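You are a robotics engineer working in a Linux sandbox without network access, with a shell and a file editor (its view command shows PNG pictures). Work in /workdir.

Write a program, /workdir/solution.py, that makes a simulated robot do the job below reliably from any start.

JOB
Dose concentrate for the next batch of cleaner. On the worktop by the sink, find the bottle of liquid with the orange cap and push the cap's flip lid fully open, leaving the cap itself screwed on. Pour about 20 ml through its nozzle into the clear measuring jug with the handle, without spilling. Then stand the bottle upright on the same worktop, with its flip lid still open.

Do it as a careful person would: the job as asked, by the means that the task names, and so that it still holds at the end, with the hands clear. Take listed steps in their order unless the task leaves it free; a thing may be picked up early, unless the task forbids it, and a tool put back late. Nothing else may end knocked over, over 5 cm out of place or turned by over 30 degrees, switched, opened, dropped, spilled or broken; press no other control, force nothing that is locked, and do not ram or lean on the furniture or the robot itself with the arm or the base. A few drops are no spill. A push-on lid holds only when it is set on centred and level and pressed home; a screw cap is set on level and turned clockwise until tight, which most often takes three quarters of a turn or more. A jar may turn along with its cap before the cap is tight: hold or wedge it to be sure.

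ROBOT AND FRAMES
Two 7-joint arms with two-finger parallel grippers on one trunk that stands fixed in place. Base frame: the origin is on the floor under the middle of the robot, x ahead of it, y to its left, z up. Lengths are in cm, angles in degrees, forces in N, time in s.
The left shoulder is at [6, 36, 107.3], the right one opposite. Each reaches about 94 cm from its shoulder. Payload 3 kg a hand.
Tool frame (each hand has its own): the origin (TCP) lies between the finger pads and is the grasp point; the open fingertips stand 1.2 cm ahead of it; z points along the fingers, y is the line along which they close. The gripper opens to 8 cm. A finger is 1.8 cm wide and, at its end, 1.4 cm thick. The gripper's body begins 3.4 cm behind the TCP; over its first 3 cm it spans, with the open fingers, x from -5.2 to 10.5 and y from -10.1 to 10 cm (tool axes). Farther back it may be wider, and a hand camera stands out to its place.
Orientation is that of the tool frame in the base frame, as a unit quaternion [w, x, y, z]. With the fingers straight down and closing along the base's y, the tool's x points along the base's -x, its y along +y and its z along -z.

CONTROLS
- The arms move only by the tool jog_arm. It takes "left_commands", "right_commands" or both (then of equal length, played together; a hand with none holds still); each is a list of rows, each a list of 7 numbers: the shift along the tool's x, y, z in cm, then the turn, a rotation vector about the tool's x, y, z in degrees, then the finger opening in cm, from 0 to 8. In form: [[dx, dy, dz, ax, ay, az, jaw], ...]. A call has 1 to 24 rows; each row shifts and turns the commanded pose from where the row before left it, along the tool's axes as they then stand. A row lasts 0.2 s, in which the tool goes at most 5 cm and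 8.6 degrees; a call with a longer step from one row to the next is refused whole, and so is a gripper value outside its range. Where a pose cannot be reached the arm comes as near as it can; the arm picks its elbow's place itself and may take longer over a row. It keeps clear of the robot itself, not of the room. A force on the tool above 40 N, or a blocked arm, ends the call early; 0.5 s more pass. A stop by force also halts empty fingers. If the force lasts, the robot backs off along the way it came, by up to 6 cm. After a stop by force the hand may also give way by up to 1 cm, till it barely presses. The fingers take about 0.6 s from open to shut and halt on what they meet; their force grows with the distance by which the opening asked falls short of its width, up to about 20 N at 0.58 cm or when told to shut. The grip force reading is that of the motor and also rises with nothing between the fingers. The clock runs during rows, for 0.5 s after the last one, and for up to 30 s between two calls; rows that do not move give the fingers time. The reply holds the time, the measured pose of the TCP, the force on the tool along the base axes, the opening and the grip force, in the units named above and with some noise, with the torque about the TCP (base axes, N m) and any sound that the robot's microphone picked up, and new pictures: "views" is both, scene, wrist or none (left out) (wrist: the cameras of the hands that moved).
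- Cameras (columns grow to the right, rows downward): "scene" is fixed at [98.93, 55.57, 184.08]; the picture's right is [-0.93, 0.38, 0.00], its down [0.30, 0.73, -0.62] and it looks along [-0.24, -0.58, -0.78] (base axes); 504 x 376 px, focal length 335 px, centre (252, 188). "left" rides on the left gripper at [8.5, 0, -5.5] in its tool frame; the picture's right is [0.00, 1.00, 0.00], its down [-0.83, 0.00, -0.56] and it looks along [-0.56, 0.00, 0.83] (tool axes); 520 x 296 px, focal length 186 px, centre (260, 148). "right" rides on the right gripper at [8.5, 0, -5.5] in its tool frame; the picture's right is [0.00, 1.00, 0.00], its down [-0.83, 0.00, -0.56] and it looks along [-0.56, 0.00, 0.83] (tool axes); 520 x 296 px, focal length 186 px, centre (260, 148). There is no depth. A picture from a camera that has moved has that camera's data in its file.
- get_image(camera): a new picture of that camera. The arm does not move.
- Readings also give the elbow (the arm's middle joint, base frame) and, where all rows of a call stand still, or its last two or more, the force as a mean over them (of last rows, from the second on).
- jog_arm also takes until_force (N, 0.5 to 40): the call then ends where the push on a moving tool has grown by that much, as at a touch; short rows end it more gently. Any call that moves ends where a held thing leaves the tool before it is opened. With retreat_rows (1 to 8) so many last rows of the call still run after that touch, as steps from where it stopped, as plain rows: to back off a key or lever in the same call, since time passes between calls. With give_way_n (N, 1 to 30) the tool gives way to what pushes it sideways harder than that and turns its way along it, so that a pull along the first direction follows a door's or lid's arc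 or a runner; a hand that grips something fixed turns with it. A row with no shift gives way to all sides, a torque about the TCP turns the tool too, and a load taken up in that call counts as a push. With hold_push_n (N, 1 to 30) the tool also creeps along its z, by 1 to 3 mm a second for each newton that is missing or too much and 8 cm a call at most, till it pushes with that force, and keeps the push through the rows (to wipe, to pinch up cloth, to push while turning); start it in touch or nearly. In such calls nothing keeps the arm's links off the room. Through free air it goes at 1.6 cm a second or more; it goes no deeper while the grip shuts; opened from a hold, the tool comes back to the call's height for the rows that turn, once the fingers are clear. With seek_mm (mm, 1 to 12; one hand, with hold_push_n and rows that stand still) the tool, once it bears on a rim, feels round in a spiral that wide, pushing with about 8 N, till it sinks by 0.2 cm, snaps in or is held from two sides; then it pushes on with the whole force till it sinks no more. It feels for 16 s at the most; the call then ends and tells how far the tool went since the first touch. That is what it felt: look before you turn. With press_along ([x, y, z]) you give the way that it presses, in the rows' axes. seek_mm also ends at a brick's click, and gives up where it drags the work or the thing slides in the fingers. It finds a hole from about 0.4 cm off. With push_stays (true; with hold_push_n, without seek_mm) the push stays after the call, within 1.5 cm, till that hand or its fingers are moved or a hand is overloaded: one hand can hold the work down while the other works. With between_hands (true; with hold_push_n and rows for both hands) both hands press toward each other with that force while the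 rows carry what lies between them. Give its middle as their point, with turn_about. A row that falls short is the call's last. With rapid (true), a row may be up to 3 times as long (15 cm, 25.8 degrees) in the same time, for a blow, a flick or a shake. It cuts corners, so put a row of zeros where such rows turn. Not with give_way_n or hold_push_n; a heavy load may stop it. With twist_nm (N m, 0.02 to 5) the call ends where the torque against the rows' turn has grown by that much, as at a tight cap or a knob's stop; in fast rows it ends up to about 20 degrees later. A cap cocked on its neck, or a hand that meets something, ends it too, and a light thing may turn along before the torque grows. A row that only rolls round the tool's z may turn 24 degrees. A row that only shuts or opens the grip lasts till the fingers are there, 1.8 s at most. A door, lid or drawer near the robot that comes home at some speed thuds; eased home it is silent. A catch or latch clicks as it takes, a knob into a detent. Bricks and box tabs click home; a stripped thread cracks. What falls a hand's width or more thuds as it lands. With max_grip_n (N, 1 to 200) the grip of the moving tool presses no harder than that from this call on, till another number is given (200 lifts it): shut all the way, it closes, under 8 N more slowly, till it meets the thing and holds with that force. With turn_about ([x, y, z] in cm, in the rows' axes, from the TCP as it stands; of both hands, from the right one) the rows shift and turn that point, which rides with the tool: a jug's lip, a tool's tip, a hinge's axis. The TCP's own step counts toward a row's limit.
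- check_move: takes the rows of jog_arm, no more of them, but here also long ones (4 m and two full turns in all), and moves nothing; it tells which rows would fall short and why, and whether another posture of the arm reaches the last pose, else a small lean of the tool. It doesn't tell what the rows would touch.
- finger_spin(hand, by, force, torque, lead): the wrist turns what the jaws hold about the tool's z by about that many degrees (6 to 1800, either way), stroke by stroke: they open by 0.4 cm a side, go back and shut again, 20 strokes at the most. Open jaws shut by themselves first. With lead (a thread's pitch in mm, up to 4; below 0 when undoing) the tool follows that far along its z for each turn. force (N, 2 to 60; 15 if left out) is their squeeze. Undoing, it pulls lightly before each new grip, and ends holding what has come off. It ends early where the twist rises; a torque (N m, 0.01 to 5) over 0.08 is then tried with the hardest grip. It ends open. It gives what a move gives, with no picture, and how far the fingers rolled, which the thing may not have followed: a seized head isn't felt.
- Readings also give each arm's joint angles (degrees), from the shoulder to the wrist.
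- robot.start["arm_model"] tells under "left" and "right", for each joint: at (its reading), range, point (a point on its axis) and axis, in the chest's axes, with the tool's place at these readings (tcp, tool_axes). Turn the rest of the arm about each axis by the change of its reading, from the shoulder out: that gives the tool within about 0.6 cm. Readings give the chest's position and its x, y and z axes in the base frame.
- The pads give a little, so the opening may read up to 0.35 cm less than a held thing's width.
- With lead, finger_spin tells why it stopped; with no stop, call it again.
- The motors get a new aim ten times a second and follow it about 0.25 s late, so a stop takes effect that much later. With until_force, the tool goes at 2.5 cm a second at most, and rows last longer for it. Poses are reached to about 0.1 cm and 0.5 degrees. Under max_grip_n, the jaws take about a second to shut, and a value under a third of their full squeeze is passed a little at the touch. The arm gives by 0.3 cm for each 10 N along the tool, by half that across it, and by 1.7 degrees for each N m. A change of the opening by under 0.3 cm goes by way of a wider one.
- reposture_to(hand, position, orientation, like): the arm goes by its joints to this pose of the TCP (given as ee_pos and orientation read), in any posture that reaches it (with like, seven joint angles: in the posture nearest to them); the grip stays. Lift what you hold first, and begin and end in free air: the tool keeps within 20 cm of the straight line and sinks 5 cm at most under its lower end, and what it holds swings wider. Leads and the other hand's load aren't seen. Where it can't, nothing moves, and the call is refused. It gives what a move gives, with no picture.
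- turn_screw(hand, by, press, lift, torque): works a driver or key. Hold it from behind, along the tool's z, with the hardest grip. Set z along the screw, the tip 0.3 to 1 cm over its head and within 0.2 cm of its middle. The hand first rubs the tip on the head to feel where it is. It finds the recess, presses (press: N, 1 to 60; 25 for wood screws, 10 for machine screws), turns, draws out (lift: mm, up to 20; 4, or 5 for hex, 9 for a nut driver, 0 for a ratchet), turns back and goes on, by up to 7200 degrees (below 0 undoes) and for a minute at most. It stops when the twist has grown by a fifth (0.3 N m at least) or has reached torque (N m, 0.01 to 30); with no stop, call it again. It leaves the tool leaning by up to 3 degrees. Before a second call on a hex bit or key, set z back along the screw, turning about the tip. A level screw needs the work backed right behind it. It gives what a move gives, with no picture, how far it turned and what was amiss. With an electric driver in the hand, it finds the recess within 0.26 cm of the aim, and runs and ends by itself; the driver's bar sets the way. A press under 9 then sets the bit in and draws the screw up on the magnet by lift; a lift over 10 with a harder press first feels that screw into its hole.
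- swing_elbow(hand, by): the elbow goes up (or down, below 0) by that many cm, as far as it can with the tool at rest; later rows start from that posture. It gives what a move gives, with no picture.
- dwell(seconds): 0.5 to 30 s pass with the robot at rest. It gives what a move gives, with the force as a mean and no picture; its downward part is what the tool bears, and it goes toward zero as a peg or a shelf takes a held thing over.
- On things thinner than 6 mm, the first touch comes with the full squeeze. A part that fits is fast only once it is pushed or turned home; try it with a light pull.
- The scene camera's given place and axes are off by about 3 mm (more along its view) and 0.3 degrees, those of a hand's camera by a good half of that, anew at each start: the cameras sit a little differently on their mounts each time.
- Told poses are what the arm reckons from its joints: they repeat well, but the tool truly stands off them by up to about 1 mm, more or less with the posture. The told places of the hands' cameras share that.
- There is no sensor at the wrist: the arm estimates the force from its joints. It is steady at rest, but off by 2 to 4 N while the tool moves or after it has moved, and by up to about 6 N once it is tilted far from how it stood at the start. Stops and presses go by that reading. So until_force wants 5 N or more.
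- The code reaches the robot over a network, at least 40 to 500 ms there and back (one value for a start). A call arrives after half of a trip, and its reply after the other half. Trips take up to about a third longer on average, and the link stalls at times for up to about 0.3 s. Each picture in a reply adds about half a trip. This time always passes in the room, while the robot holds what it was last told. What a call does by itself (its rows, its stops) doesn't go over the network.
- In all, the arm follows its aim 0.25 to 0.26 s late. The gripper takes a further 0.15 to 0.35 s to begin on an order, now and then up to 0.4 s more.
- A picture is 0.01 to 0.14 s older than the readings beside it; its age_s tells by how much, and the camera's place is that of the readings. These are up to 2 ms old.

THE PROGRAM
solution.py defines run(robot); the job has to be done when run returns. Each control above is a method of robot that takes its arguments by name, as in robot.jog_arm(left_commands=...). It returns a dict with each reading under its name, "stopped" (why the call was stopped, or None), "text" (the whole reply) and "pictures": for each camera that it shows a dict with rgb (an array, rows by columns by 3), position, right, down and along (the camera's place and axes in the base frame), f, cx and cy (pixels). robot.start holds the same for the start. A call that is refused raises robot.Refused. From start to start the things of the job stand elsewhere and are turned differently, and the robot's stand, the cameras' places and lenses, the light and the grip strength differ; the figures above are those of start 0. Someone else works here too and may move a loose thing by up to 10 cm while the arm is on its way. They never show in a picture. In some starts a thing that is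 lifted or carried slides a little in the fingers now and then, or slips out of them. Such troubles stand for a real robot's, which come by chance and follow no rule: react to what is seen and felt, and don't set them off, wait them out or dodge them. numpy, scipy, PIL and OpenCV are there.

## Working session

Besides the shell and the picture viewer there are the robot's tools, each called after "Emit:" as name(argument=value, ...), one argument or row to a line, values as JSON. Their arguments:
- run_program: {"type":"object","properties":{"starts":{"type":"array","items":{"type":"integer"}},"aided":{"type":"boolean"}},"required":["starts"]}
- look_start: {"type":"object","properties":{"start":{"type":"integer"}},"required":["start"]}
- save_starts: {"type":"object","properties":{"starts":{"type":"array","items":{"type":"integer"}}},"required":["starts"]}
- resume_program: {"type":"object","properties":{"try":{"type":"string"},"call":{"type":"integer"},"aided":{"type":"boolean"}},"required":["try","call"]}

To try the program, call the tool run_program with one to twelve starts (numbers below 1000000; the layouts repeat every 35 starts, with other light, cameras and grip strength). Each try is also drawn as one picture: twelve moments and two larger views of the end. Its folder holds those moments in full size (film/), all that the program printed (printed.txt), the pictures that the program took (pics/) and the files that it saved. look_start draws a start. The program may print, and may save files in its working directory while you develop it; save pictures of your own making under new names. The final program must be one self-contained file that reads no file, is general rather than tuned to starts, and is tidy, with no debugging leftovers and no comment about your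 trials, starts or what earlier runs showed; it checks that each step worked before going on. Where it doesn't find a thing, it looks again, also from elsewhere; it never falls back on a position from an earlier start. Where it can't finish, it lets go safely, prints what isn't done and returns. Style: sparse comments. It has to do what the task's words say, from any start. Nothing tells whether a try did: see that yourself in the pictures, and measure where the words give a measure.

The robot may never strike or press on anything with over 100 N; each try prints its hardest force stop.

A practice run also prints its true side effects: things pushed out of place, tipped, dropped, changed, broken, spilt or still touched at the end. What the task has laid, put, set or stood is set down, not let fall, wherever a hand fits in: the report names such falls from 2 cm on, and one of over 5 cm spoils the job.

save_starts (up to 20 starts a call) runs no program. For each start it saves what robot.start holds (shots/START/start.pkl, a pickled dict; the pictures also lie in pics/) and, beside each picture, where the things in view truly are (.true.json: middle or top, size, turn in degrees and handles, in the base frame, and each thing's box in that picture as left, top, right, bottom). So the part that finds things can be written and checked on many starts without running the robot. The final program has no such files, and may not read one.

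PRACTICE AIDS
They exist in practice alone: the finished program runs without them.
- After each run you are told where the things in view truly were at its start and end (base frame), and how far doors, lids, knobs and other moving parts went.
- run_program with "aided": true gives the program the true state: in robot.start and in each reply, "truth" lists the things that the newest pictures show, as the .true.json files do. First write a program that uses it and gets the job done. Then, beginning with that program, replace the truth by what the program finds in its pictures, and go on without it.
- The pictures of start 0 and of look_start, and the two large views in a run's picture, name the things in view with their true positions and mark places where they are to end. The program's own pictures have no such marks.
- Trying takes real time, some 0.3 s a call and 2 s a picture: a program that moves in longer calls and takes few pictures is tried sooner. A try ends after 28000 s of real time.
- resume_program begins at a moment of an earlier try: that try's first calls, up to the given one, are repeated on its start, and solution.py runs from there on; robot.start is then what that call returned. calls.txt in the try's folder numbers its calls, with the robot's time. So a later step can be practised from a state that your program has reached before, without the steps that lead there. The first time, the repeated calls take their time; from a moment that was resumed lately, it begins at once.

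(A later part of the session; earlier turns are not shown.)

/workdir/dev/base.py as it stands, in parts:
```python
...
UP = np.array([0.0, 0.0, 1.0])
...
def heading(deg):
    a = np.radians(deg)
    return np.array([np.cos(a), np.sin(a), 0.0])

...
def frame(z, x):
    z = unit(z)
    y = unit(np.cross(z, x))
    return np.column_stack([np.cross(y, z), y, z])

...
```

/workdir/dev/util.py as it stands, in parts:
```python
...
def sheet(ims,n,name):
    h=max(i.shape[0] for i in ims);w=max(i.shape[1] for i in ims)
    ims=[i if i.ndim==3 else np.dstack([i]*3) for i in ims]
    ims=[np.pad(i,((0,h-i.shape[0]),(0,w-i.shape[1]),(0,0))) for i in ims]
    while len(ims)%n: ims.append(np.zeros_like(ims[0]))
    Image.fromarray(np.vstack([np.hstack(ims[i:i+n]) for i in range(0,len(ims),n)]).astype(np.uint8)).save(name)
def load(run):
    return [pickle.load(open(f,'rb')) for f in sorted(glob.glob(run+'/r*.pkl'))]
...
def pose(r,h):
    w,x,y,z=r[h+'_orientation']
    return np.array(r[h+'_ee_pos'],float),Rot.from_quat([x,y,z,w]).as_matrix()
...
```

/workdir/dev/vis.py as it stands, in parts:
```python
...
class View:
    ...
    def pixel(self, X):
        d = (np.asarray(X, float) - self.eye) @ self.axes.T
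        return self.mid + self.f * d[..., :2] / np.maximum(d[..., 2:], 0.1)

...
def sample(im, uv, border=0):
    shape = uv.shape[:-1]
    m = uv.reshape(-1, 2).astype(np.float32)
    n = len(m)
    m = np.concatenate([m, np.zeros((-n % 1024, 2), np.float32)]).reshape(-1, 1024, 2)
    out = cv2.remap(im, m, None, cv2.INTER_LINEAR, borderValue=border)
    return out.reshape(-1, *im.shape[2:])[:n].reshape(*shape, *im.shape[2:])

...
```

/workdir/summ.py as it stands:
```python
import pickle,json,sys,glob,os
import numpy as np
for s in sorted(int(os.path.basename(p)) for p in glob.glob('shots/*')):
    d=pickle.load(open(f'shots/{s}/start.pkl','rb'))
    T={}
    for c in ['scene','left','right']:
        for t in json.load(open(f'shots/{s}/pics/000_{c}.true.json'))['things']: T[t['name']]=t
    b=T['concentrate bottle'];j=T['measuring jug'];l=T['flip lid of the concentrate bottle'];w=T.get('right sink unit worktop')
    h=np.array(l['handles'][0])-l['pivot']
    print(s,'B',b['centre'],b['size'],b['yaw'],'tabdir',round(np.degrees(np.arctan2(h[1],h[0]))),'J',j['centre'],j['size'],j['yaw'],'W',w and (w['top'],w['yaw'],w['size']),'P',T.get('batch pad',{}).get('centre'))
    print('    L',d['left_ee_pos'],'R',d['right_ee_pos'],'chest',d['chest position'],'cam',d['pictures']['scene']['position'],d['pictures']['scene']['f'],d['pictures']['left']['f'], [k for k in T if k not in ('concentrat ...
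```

```bash
cd /workdir; cat dev/e3.py dev/e4.py dev/t3.py; python summ.py; ls runs/007_start0 runs/007_start0/pics | head -80; cat runs/007_start0/printed.txt | tail -40
```

```text
def run(robot):
    g = Rig(robot)
    lid = g.truth[LID]
    c = np.array(lid['centre'])
    a = 40
    R = frame(heading(a), UP)
    b = np.array([c[0], c[1], 100.5])
    p = b - 9 * heading(a) + 16 * UP
    r = g.take(robot.reposture_to(hand='right', position=p.tolist(), orientation=quat(R), like=[-50, 40, 70, 120, 125, 30, 0]))
    g.move('right', b - 9 * heading(a), R, views='both')
    g.move('right', b - 0.3 * heading(a), R, step=1.5, views='wrist')
    def arc(a0, a1):
        return g.jog('right', g.rows('right', [(b - 0.3 * heading(t), frame(heading(t), UP)) for t in np.linspace(a0, a1, 10)[1:]]), views='wrist')
    for k in range(3):
        g.grip('right', 0)
        r = arc(a, a + 36)
        print(r['right_joint angles'], r['right_elbow'], r['right_ft_force'], r['right_wrist_torque'], g.truth['concentrate bottle'])
        g.grip('right', 8)
        arc(a + 36, a)
    a = 45
    g.move('right', b - 0.3 * heading(a), frame(heading(a), UP))
    g.grip('right', 0, views='wrist')
    print(g.truth['concentrate bottle'], g.truth[LID])
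    S = pitched(a - 90, 45, False)
    g.move('left', c + 8 * heading(a + 90) + 6 * UP, S, views='both')

def run(robot):
    g = Rig(robot)
    g.look('right')
    lid = g.truth[LID]
    c = np.array([70.35, -14.1, 106.8])
    a = 45
    t = heading(a + 90)
    S = pitched(a - 90, 60, False)
    tip = np.array([-0.9, 0, 1.2])
    def to(s, h, **kw):
        r = g.move('left', c + s * t + h * UP - S @ tip, S, **kw)
        p, R = g.pose('left')
        d = p + R @ tip - c
        g.look('right')
        print('   tip', round(d @ t, 2), round(d[2], 2), 'lid', g.truth[LID]['now'], g.truth[LID]['pivot'], 'tilt', g.truth['concentrate bottle']['tilt'], 'FR', r['right_ft_force'], [l for l in r['text'].split('\n') if 'sound' in l or 'hear' in l])
        return d @ t
    g.grip('left', 0)
    to(2.5, -0.5)
    s = to(0.9, -0.5, step=0.1, until_force=5)
    s = to(s + 0.1, -0.5)
    for h in (-0.2, 0.1, 0.4, 0.7):
        to(s, h, step=0.2)
    for ang in (35, 55, 75, 95, 115, 135):
        to(-1.25 + 2.2 * np.cos(np.radians(ang)), 2.2 * np.sin(np.radians(ang)) , step=0.3)
from util import *
np.set_printoptions(precision=2,suppress=True,linewidth=200)
P=[pickle.load(open(f'../shots/{s}/start.pkl','rb'))['pictures'][c] for s in range(20) for c in ('left','right')]
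print(set(p['f'] for p in P))
Q=[load(d)[1]['pictures'][c] for d in sorted(glob.glob('../runs/010*')) for c in ('left','right')]
def cr(im): return cv2.resize(im[185:265,315:395],None,fx=6,fy=6,interpolation=cv2.INTER_CUBIC)
ims=[cr(p['rgb']) for p in Q[:3]]
# align all pads (both mirror sides) to the first and average at the mean offset
A=[im for p in Q for im in (p['rgb'],p['rgb'][:,::-1].copy())]
G=[np.log(a.astype(np.float32).mean(2)+10) for a in A]
ref=G[0][194:250,326:378];sh=[]
for g in G:
    m=cv2.matchTemplate(g[179:265,311:393],ref,cv2.TM_CCOEFF_NORMED);m=cv2.resize(m,None,fx=10,fy=10,interpolation=cv2.INTER_CUBIC)
    y,x=np.unravel_index(m.argmax(),m.shape);sh.append((x/10,y/10))
sh=np.array(sh);sh-=sh.mean(0);print(sh.std(0),np.abs(sh).max(0))
print('lat',((sh[::2,0]-sh[1::2,0])/2).std(),'scale',((sh[::2,0]+sh[1::2,0])/2).std())
M=np.mean([cv2.warpAffine(a,np.float32([[1,0,-s[0]],[0,1,-s[1]]]),(520,296),flags=cv2.INTER_CUBIC) for a,s in zip(A,sh)],0)
im=cr(np.clip(255*(M/255)**.7,0,255).astype(np.uint8))
for u in range(320,395,5):
    for v in range(185,265,5): cv2.circle(im,((u-315)*6+3,(v-185)*6+3),1,(255,0,0) if u%20==0 and v%20==0 else (0,255,255),-1)
sheet(ims+[im],4,'../pics/m.png')
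r=pickle.load(open('../shots/0/start.pkl','rb'));p,R=pose(r,'left');c=r['pictures']['left'];print(R.T@(c['position']-p),R.T@c['along']*100)
0 B [70.1, -14.5, 98.8] [6.4, 6.4, 15.6] 118.0 tabdir 28 J [88.2, 0.6, 98.2] [17.3, 12.0, 14.5] -166.0 W ([85.8, -9.2, 91.0], -90.0, [64.7, 59.6]) P [72.0, -26.0, 91.4]
    L [56.52, 15.34, 129.6] R [57.49, -35.79, 132.13] chest [-0.0, -0.02, 107.3] cam [ 98.93  55.57 184.08] 335.2 186.4 []
1 B [76.1, -14.8, 98.8] [6.4, 6.4, 15.6] -33.0 tabdir -122 J [76.2, 10.5, 98.2] [17.3, 12.0, 14.5] -16.0 W ([90.8, -9.2, 91.0], -90.0, [64.7, 59.6]) P [77.0, -26.0, 91.4]
    L [52.94, 18.6, 131.06] R [59.33, -30.26, 130.92] chest [0.01, 0.01, 107.31] cam [ 98.63  55.25 184.74] 340.1 186.4 []
2 B [86.4, -20.9, 98.8] [6.4, 6.4, 15.6] -8.0 tabdir -99 J [86.8, 12.3, 98.2] [17.3, 12.0, 14.5] -31.0 W ([95.8, -14.2, 91.0], -90.0, [64.7, 59.6]) P None
    L [48.11, 19.23, 138.67] R [48.06, -28.93, 139.54] chest [0.01, 0.0, 107.28] cam [ 98.72  98.1  192.34] 515.1 186.4 []
3 B [79.2, -11.8, 98.8] [6.4, 6.4, 15.6] -142.0 tabdir 127 J [66.6, -0.5, 98.2] [17.3, 12.0, 14.5] 92.0 W ([90.8, -14.2, 91.0], -90.0, [64.7, 59.6]) P None
    L [47.69, 9.08, 131.67] R [55.28, -36.04, 132.14] chest [0.01, 0.01, 107.3] cam [ 75.31  44.25 193.21] 516.5 186.4 []
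4 B [89.3, -17.4, 98.8] [6.4, 6.4, 15.6] 38.0 tabdir -53 J [87.2, -0.9, 98.2] [17.3, 12.0, 14.5] -3.0 W ([95.8, -14.2, 91.0], -90.0, [64.7, 59.6]) P None
    L [47.26, 11.04, 133.7] R [49.44, -28.37, 132.56] chest [0.01, -0.01, 107.3] cam [ 89.61  95.16 192.15] 516.5 186.4 []
5 B [75.6, -16.1, 98.8] [6.4, 6.4, 15.6] 163.0 tabdir 72 J [78.4, -0.3, 98.2] [17.3, 12.0, 14.5] 10.0 W ([85.8, -14.2, 91.0], -90.0, [64.7, 59.6]) P None
    L [53.27, 18.03, 129.84] R [56.31, -39.42, 134.59] chest [-0.0, 0.01, 107.31] cam [ 92.88  41.09 190.58] 308.3 186.4 []
6 B [77.8, -10.2, 98.8] [6.4, 6.4, 15.6] -23.0 tabdir -113 J [63.7, 4.1, 98.2] [17.3, 12.0, 14.5] -95.0 W ([85.8, -9.2, 91.0], -90.0, [64.7, 59.6]) P None
    L [48.81, 17.95, 130.27] R [44.56, -19.17, 139.47] chest [-0.01, -0.01, 107.29] cam [ 83.4  73.3 172.6] 403.7 186.4 []
7 B [85.5, -16.8, 98.8] [6.4, 6.4, 15.6] 143.0 tabdir 53 J [80.8, 1.3, 98.2] [17.3, 12.0, 14.5] -10.0 W ([90.8, -14.2, 91.0], -90.0, [64.7, 59.6]) P None
    L [47.83, 8.33, 136.24] R [49.72, -29.49, 134.79] chest [0.01, -0.0, 107.3] cam [ 53.24  53.7  178.15] 516.5 186.4 []
8 B [81.2, -16.8, 98.8] [6.4, 6.4, 15.6] -80.0 tabdir -171 J [89.1, 9.8, 98.2] [17.3, 12.0, 14.5] -10.0 W ([90.8, -14.2, 91.0], -90.0, [64.7, 59.6]) P None
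    L [54.82, 13.69, 131.69] R [51.58, -30.82, 134.45] chest [0.01, -0.0, 107.29] cam [ 72.82  68.57 161.52] 448.5 186.4 []
9 B [83.3, -11.9, 98.8] [6.4, 6.4, 15.6] -78.0 tabdir -167 J [88.4, 18.3, 98.2] [17.3, 12.0, 14.5] -180.0 W ([90.8, -9.2, 91.0], -90.0, [64.7, 59.6]) P None
    L [59.94, 29.31, 131.65] R [43.99, -20.5, 136.0] chest [-0.01, -0.01, 107.3] cam [ 92.09  57.15 187.94] 375.7 186.4 []
10 B [76.0, -19.4, 98.8] [6.4, 6.4, 15.6] 155.0 tabdir 65 J [74.1, 13.2, 98.2] [17.3, 12.0, 14.5] -2.0 W ([90.8, -14.2, 91.0], -90.0, [64.7, 59.6]) P None
    L [40.24, 8.22, 138.22] R [57.04, -32.02, 132.12] chest [-0.01, -0.0, 107.3] cam [ 90.17  62.96 180.32] 385.1 186.4 []
11 B [76.7, -20.2, 98.8] [6.4, 6.4, 15.6] -23.0 tabdir -113 J [67.0, -4.6, 98.2] [17.3, 12.0, 14.5] 72.0 W ([90.8, -14.2, 91.0], -90.0, [64.7, 59.6]) P None
    L [47.78, 8.84, 134.98] R [45.75, -29.65, 138.88] chest [0.01, 0.02, 107.31] cam [ 69.25  52.6  189.11] 466.9 186.4 []
12 B [74.3, -5.6, 98.8] [6.4, 6.4, 15.6] 22.0 tabdir -67 J [83.1, 24.5, 98.2] [17.3, 12.0, 14.5] -4.0 W ([85.8, -4.2, 91.0], -90.0, [64.7, 59.6]) P None
    L [59.07, 28.98, 132.08] R [53.55, -22.61, 135.3] chest [0.0, 0.01, 107.29] cam [ 93.85  53.42 189.82] 329.8 186.4 []
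13 B [81.5, -11.7, 98.8] [6.4, 6.4, 15.6] -30.0 tabdir -119 J [91.9, 10.9, 98.2] [17.3, 12.0, 14.5] -69.0 W ([90.8, -14.2, 91.0], -90.0, [64.7, 59.6]) P None
    L [49.38, 16.0, 130.92] R [53.49, -30.55, 130.58] chest [-0.0, -0.01, 107.3] cam [ 92.68  65.3  169.59] 389.5 186.4 []
14 B [71.1, -13.4, 98.8] [6.4, 6.4, 15.6] 165.0 tabdir 74 J [65.4, 0.8, 98.2] [17.3, 12.0, 14.5] 173.0 W ([85.8, -14.2, 91.0], -90.0, [64.7, 59.6]) P [72.0, -31.0, 91.4]
    L [52.94, 20.47, 131.95] R [51.87, -25.91, 129.99] chest [-0.0, 0.01, 107.3] cam [ 77.31  46.31 190.46] 516.5 186.4 []
15 B [80.6, -8.0, 98.8] [6.4, 6.4, 15.6] -89.0 tabdir 180 J [82.1, 10.6, 98.2] [17.3, 12.0, 14.5] -7.0 W ([85.8, -4.2, 91.0], -90.0, [64.7, 59.6]) P [72.0, -21.0, 91.4]
    L [53.82, 27.5, 129.48] R [48.33, -22.29, 129.48] chest [0.01, -0.0, 107.3] cam [ 54.83 -72.73 175.01] 441.8 186.4 []
16 B [81.7, -18.7, 98.8] [6.4, 6.4, 15.6] -174.0 tabdir 94 J [81.4, -1.7, 98.2] [17.3, 12.0, 14.5] -75.0 W ([85.8, -14.2, 91.0], -90.0, [64.7, 59.6]) P [72.0, -31.0, 91.4]
    L [46.55, 13.49, 133.81] R [54.14, -30.42, 129.36] chest [-0.01, -0.01, 107.32] cam [103.54  53.68 178.27] 335.1 186.4 []
17 B [78.0, -18.8, 98.8] [6.4, 6.4, 15.6] -96.0 tabdir 176 J [66.1, -5.0, 98.2] [17.3, 12.0, 14.5] -165.0 W ([85.8, -14.2, 91.0], -90.0, [64.7, 59.6]) P None
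    L [47.16, 11.4, 131.26] R [46.66, -35.0, 133.81] chest [0.01, 0.0, 107.3] cam [ 82.75  56.11 181.22] 379.7 186.4 []
18 B [82.1, -7.5, 98.8] [6.4, 6.4, 15.6] 8.0 tabdir -81 J [84.5, 10.0, 98.2] [17.3, 12.0, 14.5] 148.0 W ([95.8, -9.2, 91.0], -90.0, [64.7, 59.6]) P None
    L [52.77, 24.27, 129.27] R [44.31, -19.71, 131.88] chest [-0.01, -0.01, 107.3] cam [ 70.09  58.92 186.22] 435.6 186.4 []
19 B [77.6, -8.4, 98.8] [6.4, 6.4, 15.6] 156.0 tabdir 67 J [79.4, 18.9, 98.2] [17.3, 12.0, 14.5] 48.0 W ([90.8, -4.2, 91.0], -90.0, [64.7, 59.6]) P None
    L [42.63, 23.25, 134.76] R [44.38, -19.66, 134.56] chest [0.01, 0.01, 107.29] cam [ 64.77  73.89 173.53] 402.4 186.4 []
runs/007_start0:
calls.txt
film
film.png
pics
printed.txt
r000.pkl
r001.pkl
r002.pkl
r003.pkl
r004.pkl
r005.pkl
r006.pkl
r007.pkl
r008.pkl
r009.pkl
r010.pkl
r011.pkl
r012.pkl
r013.pkl
r014.pkl
r015.pkl
solution.py

runs/007_start0/pics:
088_right.json
088_right.png
089_right.json
089_right.png
090_left.json
090_left.png
092_right.json
092_right.png
098_right.json
098_right.png
099_left.json
099_left.png
102_right.json
102_right.png
103_left.json
103_left.png
108_right.json
108_right.png
109_left.json
109_left.png
114_right.json
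114_right.png
115_left.json
115_left.png
117_right.json
117_right.png
118_left.json
118_left.png
123_right.json
123_right.png
124_left.json
124_left.png
   # right hand out of reach, approached as far as the arm can: row 4 (row 4: joint 5 at its end (1 is at the shoulder); short by 0.8 cm and 5.0 degrees)
tilt 104.77197595790975 83.7 [57.4, 69.1, -71.7, 59.0, 164.1, 18.0, -26.7]
left at [ 83.2    9.83 112.99] err [-0.06  0.02 -0.03] 0.56 q [14.0, 47.9, 5.9, 42.8, 5.0, 73.7, -32.1] F [-0.8, -0.1, 0.7] t 85.0
   # right hand out of reach, approached as far as the arm can: row 20 (row 20: joint 5 at its end (1 is at the shoulder); short by 0.7 cm and 4.0 degrees)
   # right hand out of reach, approached as far as the arm can: row 3 (row 3: joint 5 at its end (1 is at the shoulder); short by 0.5 cm and 5.0 degrees)
tilt 35.11960744652547 91.0 [61.6, 86.1, -91.6, 58.7, 163.8, 17.7, 69.0]
96.6 [-1.8, 5.1, -5.5] [0.34, -0.1, -0.53]
102.5 [-1.6, 4.7, -5.3] [0.31, -0.16, -0.49]
   # right hand out of reach, approached as far as the arm can: row 14 (row 14: joint 5 at its end (1 is at the shoulder); short by 0.3 cm and 2.0 degrees)
   # stops so far: 1, the hardest at 46 N
   # stopped in row 11 (left hand): the force on the tool passed its limit at 46 N (the readings are from after the stop) (hand on the other arm); the commanded pose is now the measured one
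STOP stopped in row 11 (left hand): the force on the tool passed its limit at 46 N (the readings are from after the stop) (hand on the other arm); the commanded pose is now the measured one
tilt 61.36593461484774 109.4 [60.3, 79.1, -82.0, 52.8, 165.1, 13.3, 30.2]
   # stops so far: 1, the hardest at 46 N
{'name': 'concentrate bottle', 'centre': [89.1, -1.2, 113.9], 'size': [6.4, 6.4, 15.6], 'yaw': -159.0, 'tilt': 62, 'foot_top_z': [107.4, 120.4]} {'name': 'measuring jug', 'centre': [88.1, 1.5, 98.2], 'size': [17.3, 12.0, 14.5], 'yaw': -171.0, 'tilt': 0, 'foot_top_z': [91.0, 105.5], 'handles': [[80.1, 0.2, 99.0]]}
   # right hand out of reach, approached as far as the arm can: row 1 (row 1: joint 5 at its end (1 is at the shoulder); short by 0.3 cm and 6.0 degrees)
   # stops so far: 1, the hardest at 46 N
   # stops so far: 1, the hardest at 46 N
tilt 121.1859192344863 115.1 [59.3, 82.4, -93.3, 51.5, 151.0, 15.8, -5.1]
   # stops so far: 1, the hardest at 46 N
120.7 [-3.8, 3.9, -3.5] [0.39, 0.13, -0.77]
   # stops so far: 1, the hardest at 46 N
126.6 [-3.5, 4.3, -3.3] [0.44, 0.14, -0.66]
   # stops so far: 1, the hardest at 46 N
   # stops so far: 1, the hardest at 46 N
tilt 6.580196776665273 134.4 [39.8, 61.7, -31.4, 31.5, 149.4, -3.0, 51.3]
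   # stops so far: 1, the hardest at 46 N
{'name': 'concentrate bottle', 'centre': [88.8, 0.4, 117.2], 'size': [6.4, 6.4, 15.6], 'yaw': -159.0, 'tilt': 7, 'foot_top_z': [109.0, 125.4]} {'name': 'measuring jug', 'centre': [88.1, 1.5, 98.2], 'size': [17.3, 12.0, 14.5], 'yaw': -171.0, 'tilt': 0, 'foot_top_z': [91.0, 105.5], 'handles': [[80.1, 0.2, 99.0]]}
```

View /workdir/start0/pics/000_scene.png

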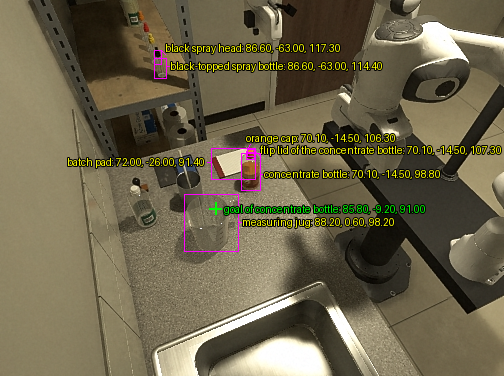

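```bash
cd /workdir/dev; cat > t4.py <<'E'
from util import *
ims=[]
for d,idx in (('004_start0',(1,2,-2)),('006_start0',(4,5)),('007_start0',(-2,))):
    rs=load('../runs/'+d)
    for i in idx:
        r=rs[i]
        p=r['pictures'].get('right') or r['pictures'].get('left')
        ims.append(cv2.resize(p['rgb'],None,fx=1.5,fy=1.5,interpolation=cv2.INTER_CUBIC))
sheet(ims,2,'../pics/m1.png')
E
python t4.py
```

```text
(no output)
```

View /workdir/pics/m1.png

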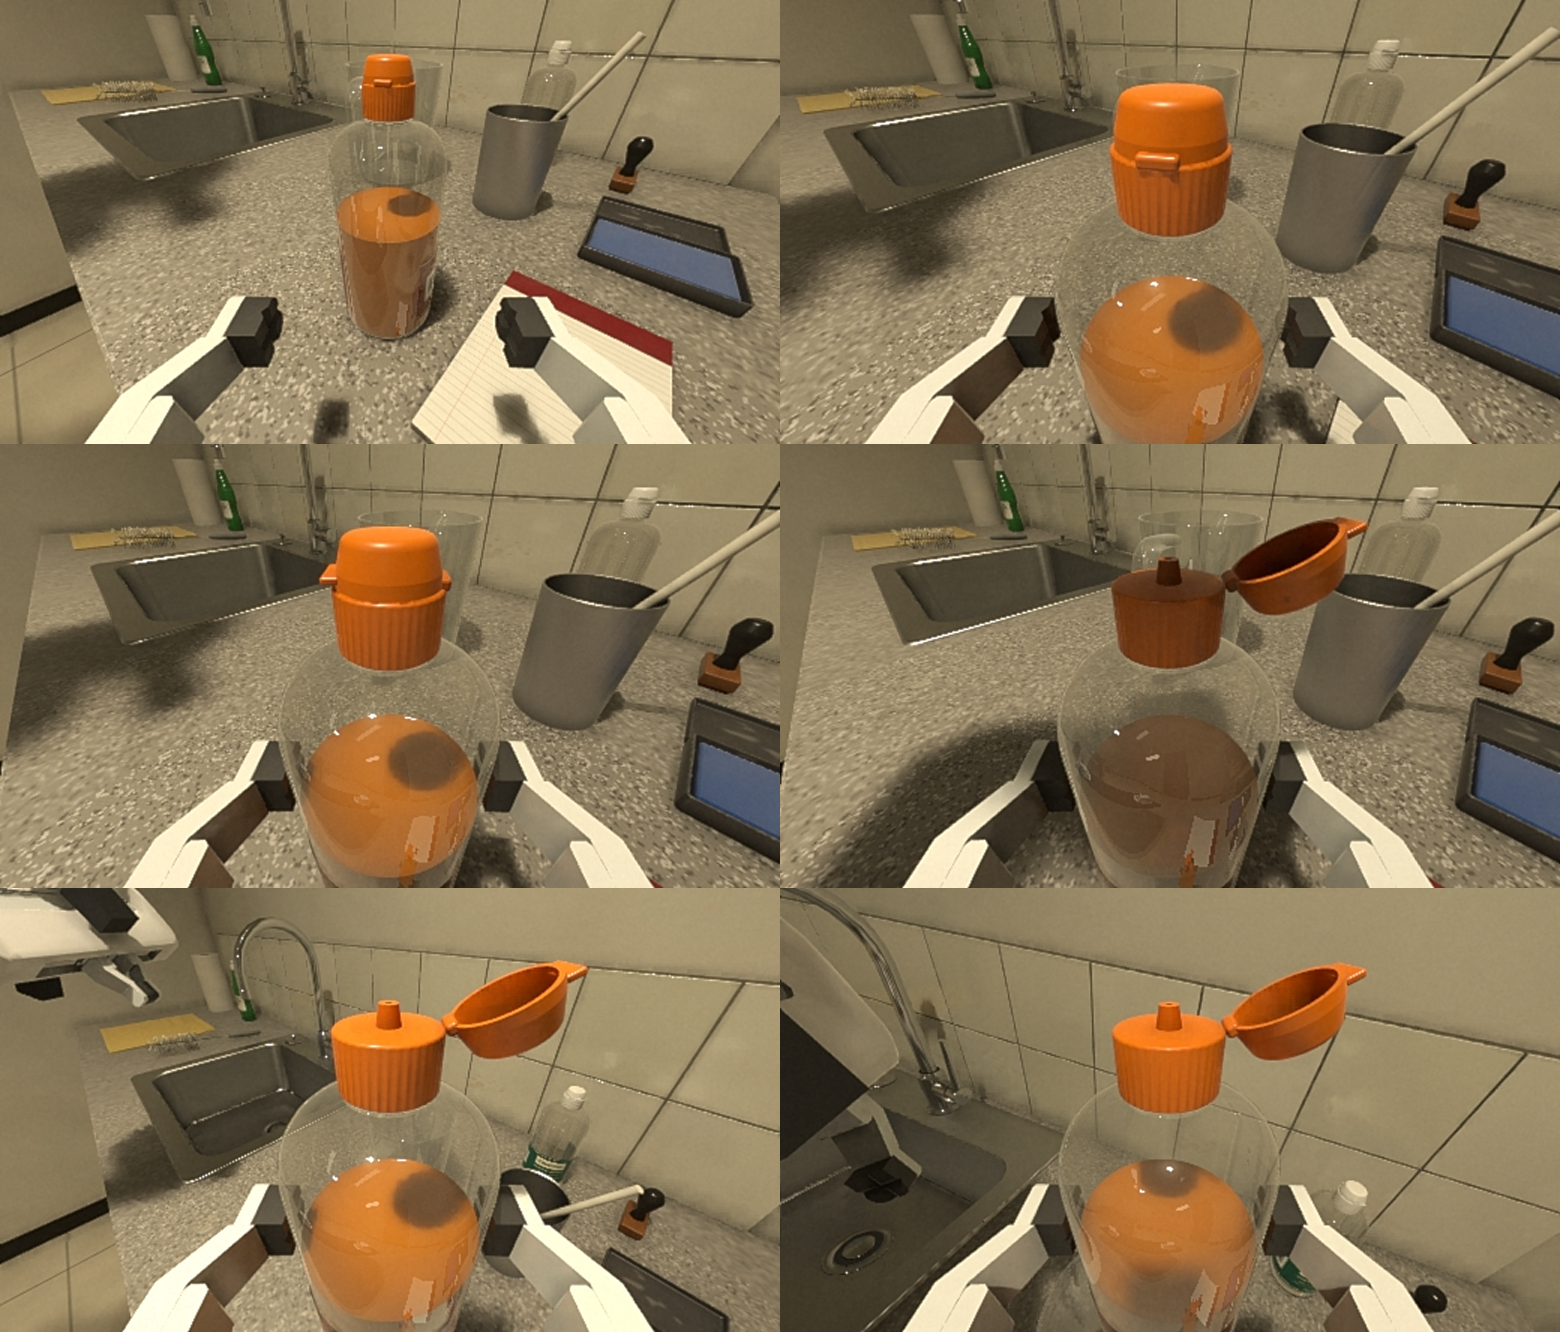

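```bash
cd /workdir/dev; cat > lay.py <<'E'
from base import *
import json,glob
def layouts():
    out={}
    for s in range(20):
        T={}
        for f in glob.glob(f'../shots/{s}/**/*.true.json',recursive=True):
            j=json.load(open(f))
            for t in (j['things'] if isinstance(j,dict) else j):T[t['name']]=t
        for d in glob.glob(f'../runs/009_start{s}')+glob.glob(f'../runs/010_start{s}'):
            for f in sorted(glob.glob(d+'/r*.pkl')):
                for t in pickle.load(open(f,'rb'))['truth']:T[t['name']]=t
        out[s]=T
    return out
if __name__=='__main__':
    L=layouts();pickle.dump(L,open('lay.pkl','wb'))
    print(L[0].keys())
    for s,T in L.items():
        B=np.array(T['concentrate bottle']['centre'])
        print(s,B[:2],[(k[:9],(np.array(T[k]['centre'])-B)[:2].round(1).tolist(),T[k]['yaw']) for k in ('steel pot','measuring jug','batch pad') if k in T])
    print(L[0]['batch pad'])
    for k,t in L[0].items():print(k,t.get('centre') or t.get('top'),t.get('size'),t.get('yaw'))
E
python lay.py
```

```text
dict_keys(['flip lid of the concentrate bottle', 'concentrate bottle', 'measuring jug', 'right sink unit worktop', 'orange cap', 'black spray head', 'black-topped spray bottle', 'batch pad', 'stirring paddle', 'steel pot', 'flip lid of the empty stock bottle', 'white cap', 'ink pad', 'empty stock bottle'])
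0 [ 70.1 -14.5] [('steel pot', [20.9, -0.8], 0.0), ('measuring', [18.1, 15.1], -166.0), ('batch pad', [1.9, -11.5], -90.0)]
1 [ 76.1 -14.8] [('steel pot', [19.9, 1.6], 0.0), ('measuring', [0.1, 25.3], -16.0), ('batch pad', [0.9, -11.2], -90.0)]
2 [ 86.4 -20.9] [('steel pot', [14.6, 2.1], 0.0), ('measuring', [0.4, 33.2], -31.0), ('batch pad', [-4.4, -10.1], -90.0)]
3 [ 79.2 -11.8] [('steel pot', [16.8, -6.9], 0.0), ('measuring', [-12.6, 11.3], 92.0), ('batch pad', [-2.2, -19.2], -90.0)]
4 [ 89.3 -17.4] [('steel pot', [16.8, 2.4], 0.0), ('measuring', [-2.1, 16.5], -3.0), ('batch pad', [-7.3, -13.6], -90.0)]
5 [ 75.6 -16.1] [('steel pot', [12.7, 1.1], 0.0), ('measuring', [2.8, 15.8], 10.0), ('batch pad', [-3.6, -14.9], -90.0)]
6 [ 77.8 -10.2] [('steel pot', [13.2, -2.5], 0.0), ('measuring', [-14.1, 14.3], -95.0), ('batch pad', [-5.8, -15.8], -90.0)]
7 [ 85.5 -16.8] [('steel pot', [16.1, 1.8], 0.0), ('measuring', [-4.7, 18.1], -10.0), ('batch pad', [-8.5, -14.2], -90.0)]
8 [ 81.2 -16.8] [('steel pot', [10.1, 1.8], 0.0), ('measuring', [7.9, 26.6], -10.0), ('batch pad', [-4.2, -14.2], -90.0)]
9 [ 83.3 -11.9] [('steel pot', [15.9, 1.9], 0.0), ('measuring', [5.1, 30.2], -180.0), ('batch pad', [-6.3, -14.1], -90.0)]
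10 [ 76.  -19.4] [('measuring', [-1.9, 32.6], -2.0)]
11 [ 76.7 -20.2] [('steel pot', [19.3, 8.7], 0.0), ('measuring', [-9.7, 15.6], 72.0), ('batch pad', [0.3, -10.8], -90.0)]
12 [74.3 -5.6] [('steel pot', [21.1, 0.6], 0.0), ('measuring', [8.8, 30.1], -4.0), ('batch pad', [-2.3, -15.4], -90.0)]
13 [ 81.5 -11.7] [('steel pot', [10.4, -3.3], 0.0), ('measuring', [10.4, 22.6], -69.0), ('batch pad', [-4.5, -19.3], -90.0)]
14 [ 71.1 -13.4] [('measuring', [-5.7, 14.2], 173.0), ('batch pad', [0.9, -17.6], -90.0)]
15 [80.6 -8. ] [('measuring', [1.5, 18.6], -7.0), ('batch pad', [-8.6, -13.0], -90.0)]
16 [ 81.7 -18.7] [('steel pot', [9.3, 0.8], 0.0), ('measuring', [-0.3, 17.0], -75.0), ('batch pad', [-9.7, -12.3], -90.0)]
17 [ 78.  -18.8] [('measuring', [-11.9, 13.8], -165.0)]
18 [82.1 -7.5] [('measuring', [2.4, 17.5], 148.0)]
19 [77.6 -8.4] [('measuring', [1.8, 27.3], 48.0)]
{'name': 'batch pad', 'centre': [72.0, -26.0, 91.4], 'size': [10.5, 14.8, 0.8], 'yaw': -90.0, 'tilt': 0, 'foot_top_z': [91.0, 91.8]}
flip lid of the concentrate bottle [70.1, -14.5, 107.3] None None
concentrate bottle [70.1, -14.5, 98.8] [6.4, 6.4, 15.6] 118.0
measuring jug [88.2, 0.6, 98.2] [17.3, 12.0, 14.5] -166.0
right sink unit worktop [85.8, -9.2, 91.0] [64.7, 59.6] -90.0
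orange cap [70.1, -14.5, 106.3] [2.6, 2.6, 2.0] 118.0
black spray head [86.6, -63.0, 117.3] [2.1, 2.1, 5.1] -90.0
black-topped spray bottle [86.6, -63.0, 114.4] [3.2, 3.2, 9.2] -90.0
batch pad [72.0, -26.0, 91.4] [10.5, 14.8, 0.8] -90.0
stirring paddle [91.0, -17.3, 100.1] [1.6, 0.7, 19.8] 0.0
steel pot [91.0, -15.3, 96.5] [7.8, 7.6, 11.0] 0.0
flip lid of the empty stock bottle [107.0, -13.3, 107.3] None None
white cap [107.0, -13.3, 106.3] [2.6, 2.6, 2.0] -70.0
ink pad [93.0, -30.0, 91.8] [11.0, 14.4, 1.6] -90.0
empty stock bottle [107.0, -13.3, 98.8] [6.4, 6.4, 15.6] -70.0
```

```bash
cd /workdir/dev; cat > p1.py <<'E'
from base import *
L=pickle.load(open('lay.pkl','rb'))
SH={'left':np.array([6,36,107.3]),'right':np.array([6,-36,107.3])}
SG={'left':-1,'right':1}
HAND=np.array([(0,s*y,z,r) for s in(-1,1) for y,z,r in((4.7,.5,.9),(5.1,-1,1.1),(5.5,-2.5,1.1),(8,-5.7,3),(8,-8,3),(3,-6.4,3))]+[(-3.8,0,-6.2,2.2),(9.1,0,-6.6,2.4)]+[(0,0,z,5.5) for z in(-13,-17,-21,-25)])
def bearing(h,p):return np.degrees(np.arctan2(p[1]-SH[h][1],p[0]-SH[h][0]))
def gap(P,r,O):
    d=np.linalg.norm(P[...,None,:2]-O[:,:2],axis=-1)-O[:,2]
    e=np.maximum(P[...,None,2]-O[:,4],O[:,3]-P[...,None,2])
    return ((np.hypot(np.maximum(d,0),np.maximum(e,0))+np.minimum(np.maximum(d,e),0)).min(-1)-r).min(-1)
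def obst(T):
    j=T['measuring jug'];u=heading(j['yaw'])[:2];J=np.array(j['centre'][:2])-1.52*u
    B=np.array(T['concentrate bottle']['centre'])
    P=np.array(T['steel pot']['centre'][:2]) if 'steel pot' in T else B[:2]+[10,0]
    return J,np.array([(*J,5.85,0,105.5),(*(J-5.9*u),1.3,0,105.5),(*(J+7.2*u),1.3,0,105),(*(J+9*u),1.3,0,105),(*P,3.8,0,102),(*P,5,102.5,105),(*P,7,105,109)])
def side(B,a,O,back=0.3):
    R=frame(heading(a),UP)
    return gap(np.array([B[0],B[1],100.5])-back*heading(a)+HAND[:,:3]@R.T,HAND[:,3],O)
for s,T in L.items():
    J,O=obst(T);B=np.array(T['concentrate bottle']['centre']);W=np.array(T['right sink unit worktop'].get('centre') or T['right sink unit worktop']['top'])
    b=bearing('right',B)
    d={h:np.linalg.norm(J-SH[h][:2]) for h in SH}
    print(s,'b',round(b),'gap',[round(min(side(B,b+k,O,x) for x in(.3,3,6,9)),1) for k in(20,30,40,50,60,70)],'dR %.0f dL %.0f'%(d['right'],d['left']),end=' ')
    for h in ('right','left'):
        best=None
        for x in np.arange(W[0]-29.8+5.5,82,1):
            for y in np.arange(-24,12,1.):
                e=np.maximum(np.abs(np.array([x,y])-W[:2]-[-13.8,-16.8])-[7.4,5.25],0)
                if np.hypot(*e)<5:continue
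                S=np.array([x,y]);bb=bearing(h,S)
                g=min(side(S,bb+SG[h]*k,O) for k in(30,40,50,60,70))
                g=min(g,gap(np.array([[x,y,102]]),3.2,O))
                c=max(np.linalg.norm(S-SH[k][:2]) for k in SH)-5*min(g,3)
                if best is None or c<best[0]:best=(c,x,y,g)
        print(h,np.round(best,1),end=' ')
    print()
E
python p1.py | sed 's/np.float64//g'
```

```text
0 b 19 gap [(11.0), (10.4), (9.9), (8.4), (6.8), (5.4)] dR 91 dL 91 right [51.2 61.5  0.   6.4] left [51.2 61.5  0.   7.3] 
1 b 17 gap [(10.7), (10.1), (9.5), (9.0), (7.4), (5.9)] dR 83 dL 73 right [55.4 66.5  0.   3.8] left [94.9 66.5 11.  -3.7] 
2 b 11 gap [(7.0), (6.3), (5.8), (5.3), (4.9), (3.8)] dR 93 dL 83 right [59.7 71.5  0.   8.6] left [78.7 71.5 -1.  -0.7] 
3 b 18 gap [(-1.4), (-0.4), (1.0), (2.7), (2.5), (1.5)] dR 70 dL 72 right [ 64.8  66.5 -16.    3.6] left [79.  67.5 11.  -0.3] 
4 b 13 gap [(5.4), (6.2), (6.8), (6.8), (6.3), (4.9)] dR 87 dL 88 right [62.8 71.5 -6.   3.1] left [62.3 71.5  5.   3.6] 
5 b 16 gap [(5.0), (4.6), (3.9), (3.4), (3.0), (1.7)] dR 79 dL 80 right [54.6 61.5 -6.   3.3] left [54.  61.5  5.   3.3] 
6 b 20 gap [(2.5), (3.6), (3.3), (2.2), (0.6), (-0.6)] dR 71 dL 65 right [ 57.7  61.5 -11.    3.3] left [88.6 61.5 11.  -3.2] 
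7 b 14 gap [(6.5), (7.2), (6.6), (6.1), (5.4), (4.0)] dR 82 dL 81 right [58.1 66.5 -5.   3.3] left [59.8 66.5  8.   3.1] 
8 b 14 gap [(3.7), (3.0), (2.4), (1.8), (1.4), (1.1)] dR 94 dL 86 right [55.4 66.5  0.   8.4] left [55.4 66.5  0.   3.1] 
9 b 17 gap [(7.4), (6.8), (6.3), (5.8), (4.8), (3.5)] dR 100 dL 86 right [55.4 66.5  0.  14.1] left [55.4 66.5  0.   4. ] 
10 b 13 gap [(2.9), (2.2), (1.7), (1.3), (0.9), (0.1)] dR 83 dL 70 right [55.4 66.5  0.   4.2] left [ 91.7  66.5 -21.   -1.7] 
11 b 13 gap [(1.4), (2.8), (4.4), (6.1), (7.1), (7.7)] dR 68 dL 74 right [ 68.1  66.5 -21.    3.8] left [61.  66.5 10.   3.5] 
12 b 24 gap [(11.1), (10.5), (9.9), (8.3), (6.7), (5.4)] dR 97 dL 76 right [51.2 61.5  0.  14.9] left [52.8 61.5  3.   3.1] 
13 b 18 gap [(2.2), (1.8), (1.5), (0.2), (-1.1), (-2.8)] dR 98 dL 89 right [55.4 66.5  0.   8.9] left [55.4 66.5  0.   7.6] 
14 b 19 gap [(2.5), (1.9), (1.5), (1.0), (0.7), (-0.5)] dR 71 dL 70 right [ 57.7  61.5 -11.    3.4] left [59.4 61.5 11.   2.7] 
15 b 21 gap [(2.4), (1.8), (1.4), (1.0), (0.5), (-0.7)] dR 88 dL 79 right [51.2 61.5  0.   9. ] left [54.2 61.5 -2.   2.6] 
16 b 13 gap [(2.7), (2.1), (1.6), (1.0), (0.5), (0.1)] dR 83 dL 83 right [52.3 61.5 -2.   3.2] left [52.3 61.5  2.   3.5] 
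17 b 13 gap [(2.0), (2.2), (1.7), (1.3), (0.9), (0.1)] dR 69 dL 74 right [ 61.1  61.5 -16.    3.7] left [54.6 61.5  6.   3.1] 
18 b 21 gap [(2.4), (1.8), (1.4), (1.0), (0.5), (-0.6)] dR 92 dL 84 right [59.7 71.5  0.   3.3] left [86.9 71.5 11.  -1.3] 
19 b 21 gap [(2.4), (1.8), (1.4), (0.9), (0.4), (-0.7)] dR 90 dL 75 right [55.4 66.5  0.   3.6] left [82.3 66.5  2.  -2.2] 
```

```bash
cd /workdir/dev; cat > t5.py <<'E'
from util import *
from vis import *
np.set_printoptions(precision=2,suppress=True,linewidth=200)
def mount_offset(shots):
    """shots: (view, tcp, R) with open fingers"""
    view,p,R=shots[0]
    g=np.mean([np.log(v.rgb.astype(np.float32).mean(2)+10) for v,_,_ in shots],0)
    g=cv2.GaussianBlur(g,(0,0),0.8)
    grad=np.dstack([cv2.Scharr(g,cv2.CV_32F,1,0),cv2.Scharr(g,cv2.CV_32F,0,1)])
    corners=np.array([(.9,4.1,1.2),(.9,5,1.2),(.9,5,-.6),(-.9,5,-.6),(-.9,4.1,-.6)])
    t=np.linspace(.15,.85,8)[:,None,None]
    P=np.concatenate([(corners[:-1]*(1-t)+corners[1:]*t).reshape(-1,3)*[1,s,1] for s in(1,-1)])
    D=np.concatenate([np.tile(np.diff(corners,axis=0),(8,1))*[s,1,s] for s in(1,-1)])
    n=view.pixel(p+(P+.01*D)@R.T)-view.pixel(p+P@R.T)
    n=n[:,::-1]*[1,-1]/np.linalg.norm(n,axis=1,keepdims=True)
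    best=np.zeros(3)
    for step in(.06,.012):
        G=best+step*np.mgrid[-8:9,-8:9,-8:9].reshape(3,-1).T
        sc=(sample(grad,view.pixel(p+(P-G[:,None])@R.T))*n).sum(-1).mean(1)
        best=G[sc.argmax()]
    return best,sc.max(),view.pixel(p+(P-best)@R.T),g
out=[];ims=[]
for d in sorted(glob.glob('../runs/009*')+glob.glob('../runs/010*')):
    rs=load(d)
    for h in('left','right'):
        sh=[(View(r['pictures'][h],True),*pose(r,h)) for r in rs]
        o,sc,uv,g=mount_offset(sh)
        out.append(o)
        print(d[-7:],h[0],o,round(float(sc),1),np.abs([mount_offset([x])[0]-o for x in sh]).max(0),sh[1][2].T@(sh[1][0].eye-sh[1][1]))
        im=cv2.resize(sh[1][0].rgb[185:260,320:385],None,fx=6,fy=6,interpolation=cv2.INTER_CUBIC);im=(255*(im/255)**.7).astype(np.uint8)
        for u,v in uv:cv2.circle(im,(int((u-320)*6+3),int((v-185)*6+3)),1,(255,0,0),-1)
        ims.append(im)
print(np.mean(out,0),np.std(out,0))
sheet(ims[:8],4,'../pics/m2.png')
E
python t5.py
```

```text
start11 l [ 0.02  0.01 -0.18] 8.9 [0.1  0.17 0.06] [ 8.53 -0.08 -5.45]
start11 r [-0.05  0.05 -0.31] 8.1 [0.05 0.12 0.02] [ 8.53 -0.03 -5.45]
start16 l [ 0.19 -0.01  0.01] 8.2 [0.11 0.02 0.06] [ 8.44 -0.01 -5.43]
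start16 r [ 0.31 -0.02 -0.42] 9.9 [0.05 0.06 0.04] [ 8.46 -0.01 -5.5 ]
_start0 l [ 0.19  0.   -0.54] 8.8 [0.02 0.16 0.01] [ 8.45 -0.06 -5.48]
_start0 r [ 0.02  0.   -0.2 ] 8.5 [0.01 0.07 0.02] [ 8.51 -0.04 -5.48]
_start1 l [ 0.1  -0.06 -0.08] 7.2 [0.1  0.06 0.06] [ 8.42 -0.02 -5.51]
_start1 r [ 0.06  0.01 -0.29] 6.9 [0.02 0.04 0.02] [ 8.49 -0.02 -5.49]
start12 l [ 0.28  0.04 -0.17] 6.3 [0.16 0.06 0.12] [ 8.4   0.06 -5.53]
start12 r [ 0.14 -0.14 -0.47] 8.0 [0.07 0.02 0.04] [ 8.46 -0.03 -5.53]
start13 l [ 0.2   0.16 -0.32] 6.3 [0.07 0.1  0.07] [ 8.48 -0.05 -5.41]
start13 r [0.26 0.13 0.04] 8.8 [0.05 0.01 0.07] [ 8.54 -0.   -5.44]
_start2 l [ 0.38  0.01 -0.46] 7.5 [0.07 0.11 0.02] [ 8.46  0.04 -5.48]
_start2 r [ 0.58 -0.01 -0.48] 7.5 [0.02 0.06 0.04] [ 8.5   0.05 -5.49]
_start3 l [ 0.19  0.07 -0.35] 8.2 [0.08 0.11 0.11] [ 8.42 -0.07 -5.49]
_start3 r [ 0.14 -0.07 -0.29] 8.7 [0.07 0.07 0.04] [ 8.5  -0.03 -5.47]
_start4 l [ 0.37 -0.02 -0.52] 5.7 [0.07 0.11 0.01] [ 8.45  0.01 -5.4 ]
_start4 r [ 0.35  0.04 -0.46] 7.8 [0.06 0.05 0.04] [ 8.51  0.05 -5.52]
_start5 l [ 0.05 -0.12 -0.07] 7.9 [0.02 0.14 0.02] [ 8.49 -0.08 -5.47]
_start5 r [ 0.44 -0.12 -0.4 ] 7.1 [0.02 0.04 0.07] [ 8.52 -0.03 -5.47]
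_start6 l [ 0.34  0.16 -0.31] 7.4 [0.11 0.17 0.05] [ 8.45  0.06 -5.46]
_start6 r [ 0.18  0.14 -0.1 ] 8.0 [0.04 0.11 0.04] [ 8.5   0.07 -5.52]
_start7 l [ 0.18  0.   -0.37] 7.6 [0.17 0.13 0.1 ] [ 8.39 -0.03 -5.55]
_start7 r [ 0.23  0.25 -0.53] 8.8 [0.08 0.02 0.05] [ 8.5  -0.01 -5.53]
_start8 l [ 0.3   0.17 -0.3 ] 8.0 [0.07 0.11 0.06] [ 8.46 -0.05 -5.37]
_start8 r [0.14 0.   0.07] 8.2 [0.1  0.05 0.04] [ 8.51 -0.01 -5.46]
_start9 l [ 0.34  0.08 -0.2 ] 8.4 [0.14 0.11 0.08] [ 8.43  0.04 -5.52]
_start9 r [ 0.1   0.04 -0.34] 7.3 [0.1  0.08 0.02] [ 8.47 -0.   -5.51]
[ 0.22  0.03 -0.29] [0.14 0.09 0.17]
```

View /workdir/pics/m2.png

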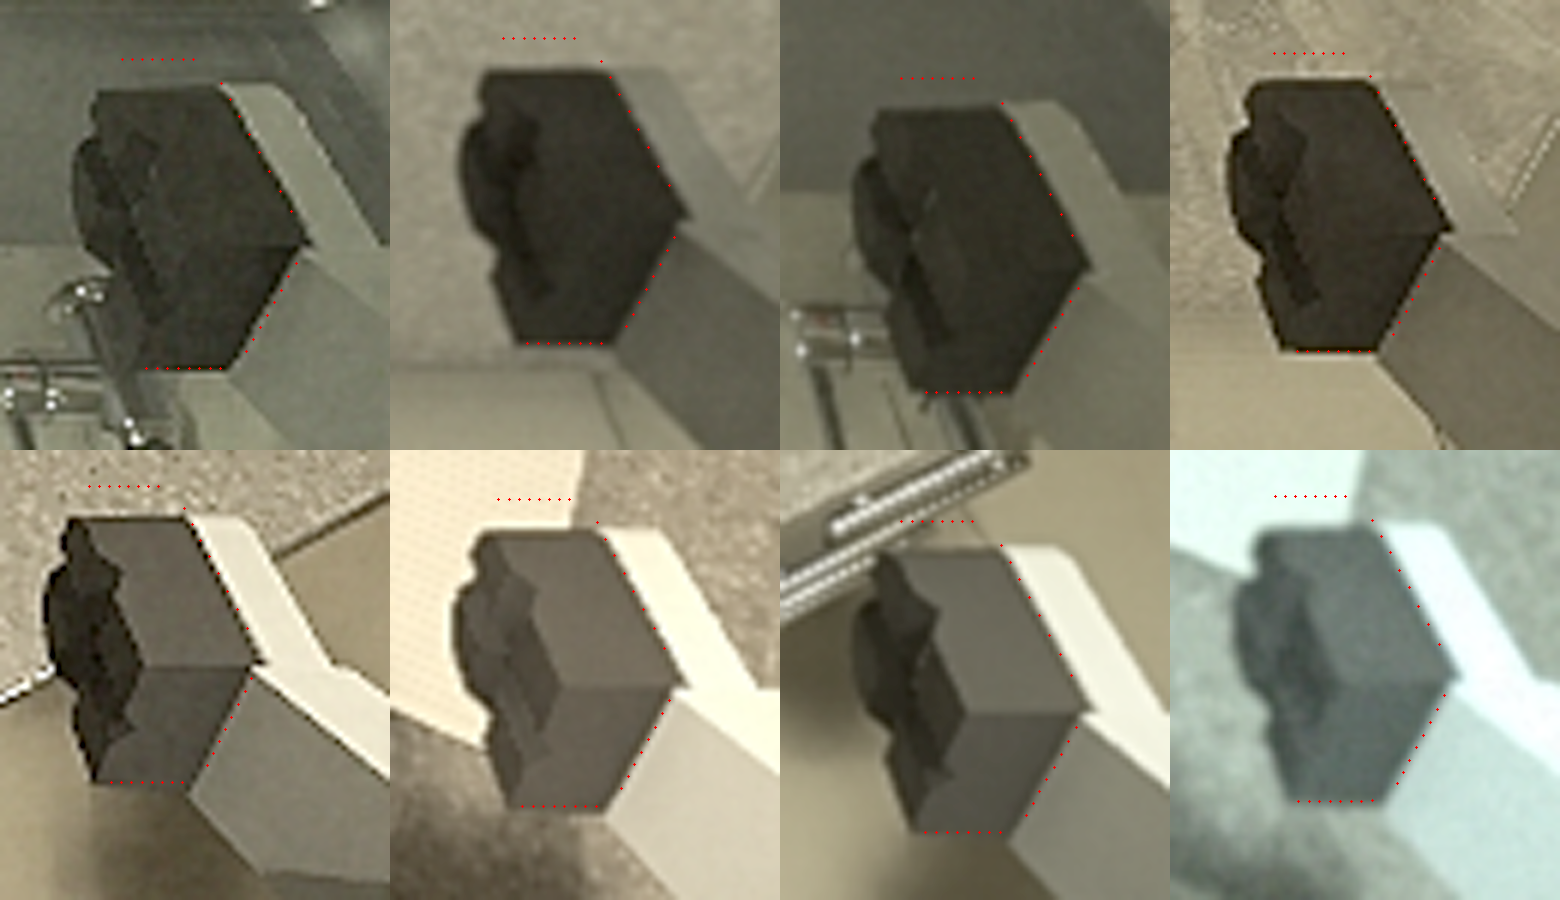

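```bash
cd /workdir/dev; cat > t6.py <<'E'
from util import *
np.set_printoptions(precision=2,suppress=True,linewidth=200)
for d in sorted(glob.glob('../runs/010*'))[:3]+['../runs/004_start0']:
    print(d,[pose(r,'right')[1].T@(r['pictures']['right']['position']-pose(r,'right')[0]) for r in load(d) if 'right' in r['pictures']][:6])
eye=np.array([8.48,0,-5.48]);al=np.array([-.563,0,.826]);dn=np.array([-.826,0,-.563])
for (u,v),x in zip([(335,199.5),(353.5,199),(366.5,224.5),(365,224.5),(354.5,245.5),(339,245.5)],(.9,.9,.9,.9,-.9,-.9)):
    d=al+dn*(v-147.5)/186.4+np.array([0,1,0])*(u-259.5)/186.4
    print(eye+d*(x-eye[0])/d[0])
E
python t6.py
```

```text
../runs/010_start0 [array([ 8.52,  0.03, -5.51]), array([ 8.51, -0.04, -5.48]), array([ 8.5 , -0.03, -5.5 ])]
../runs/010_start1 [array([ 8.53,  0.03, -5.48]), array([ 8.49, -0.02, -5.49]), array([ 8.52, -0.02, -5.5 ])]
../runs/010_start12 [array([ 8.56, -0.01, -5.48]), array([ 8.46, -0.03, -5.53]), array([ 8.47,  0.03, -5.54])]
../runs/004_start0 [array([ 8.52,  0.03, -5.51]), array([ 8.53, -0.05, -5.49]), array([ 8.49, -0.  , -5.5 ]), array([ 8.49, -0.01, -5.5 ]), array([ 8.49, -0.07, -5.5 ]), array([ 8.47, -0.05, -5.46])]
[0.9  3.87 0.91]
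[0.9  4.83 0.94]
[ 0.9   4.81 -0.51]
[ 0.9   4.74 -0.51]
[-0.9   4.79 -0.49]
[-0.9   4.01 -0.49]
```

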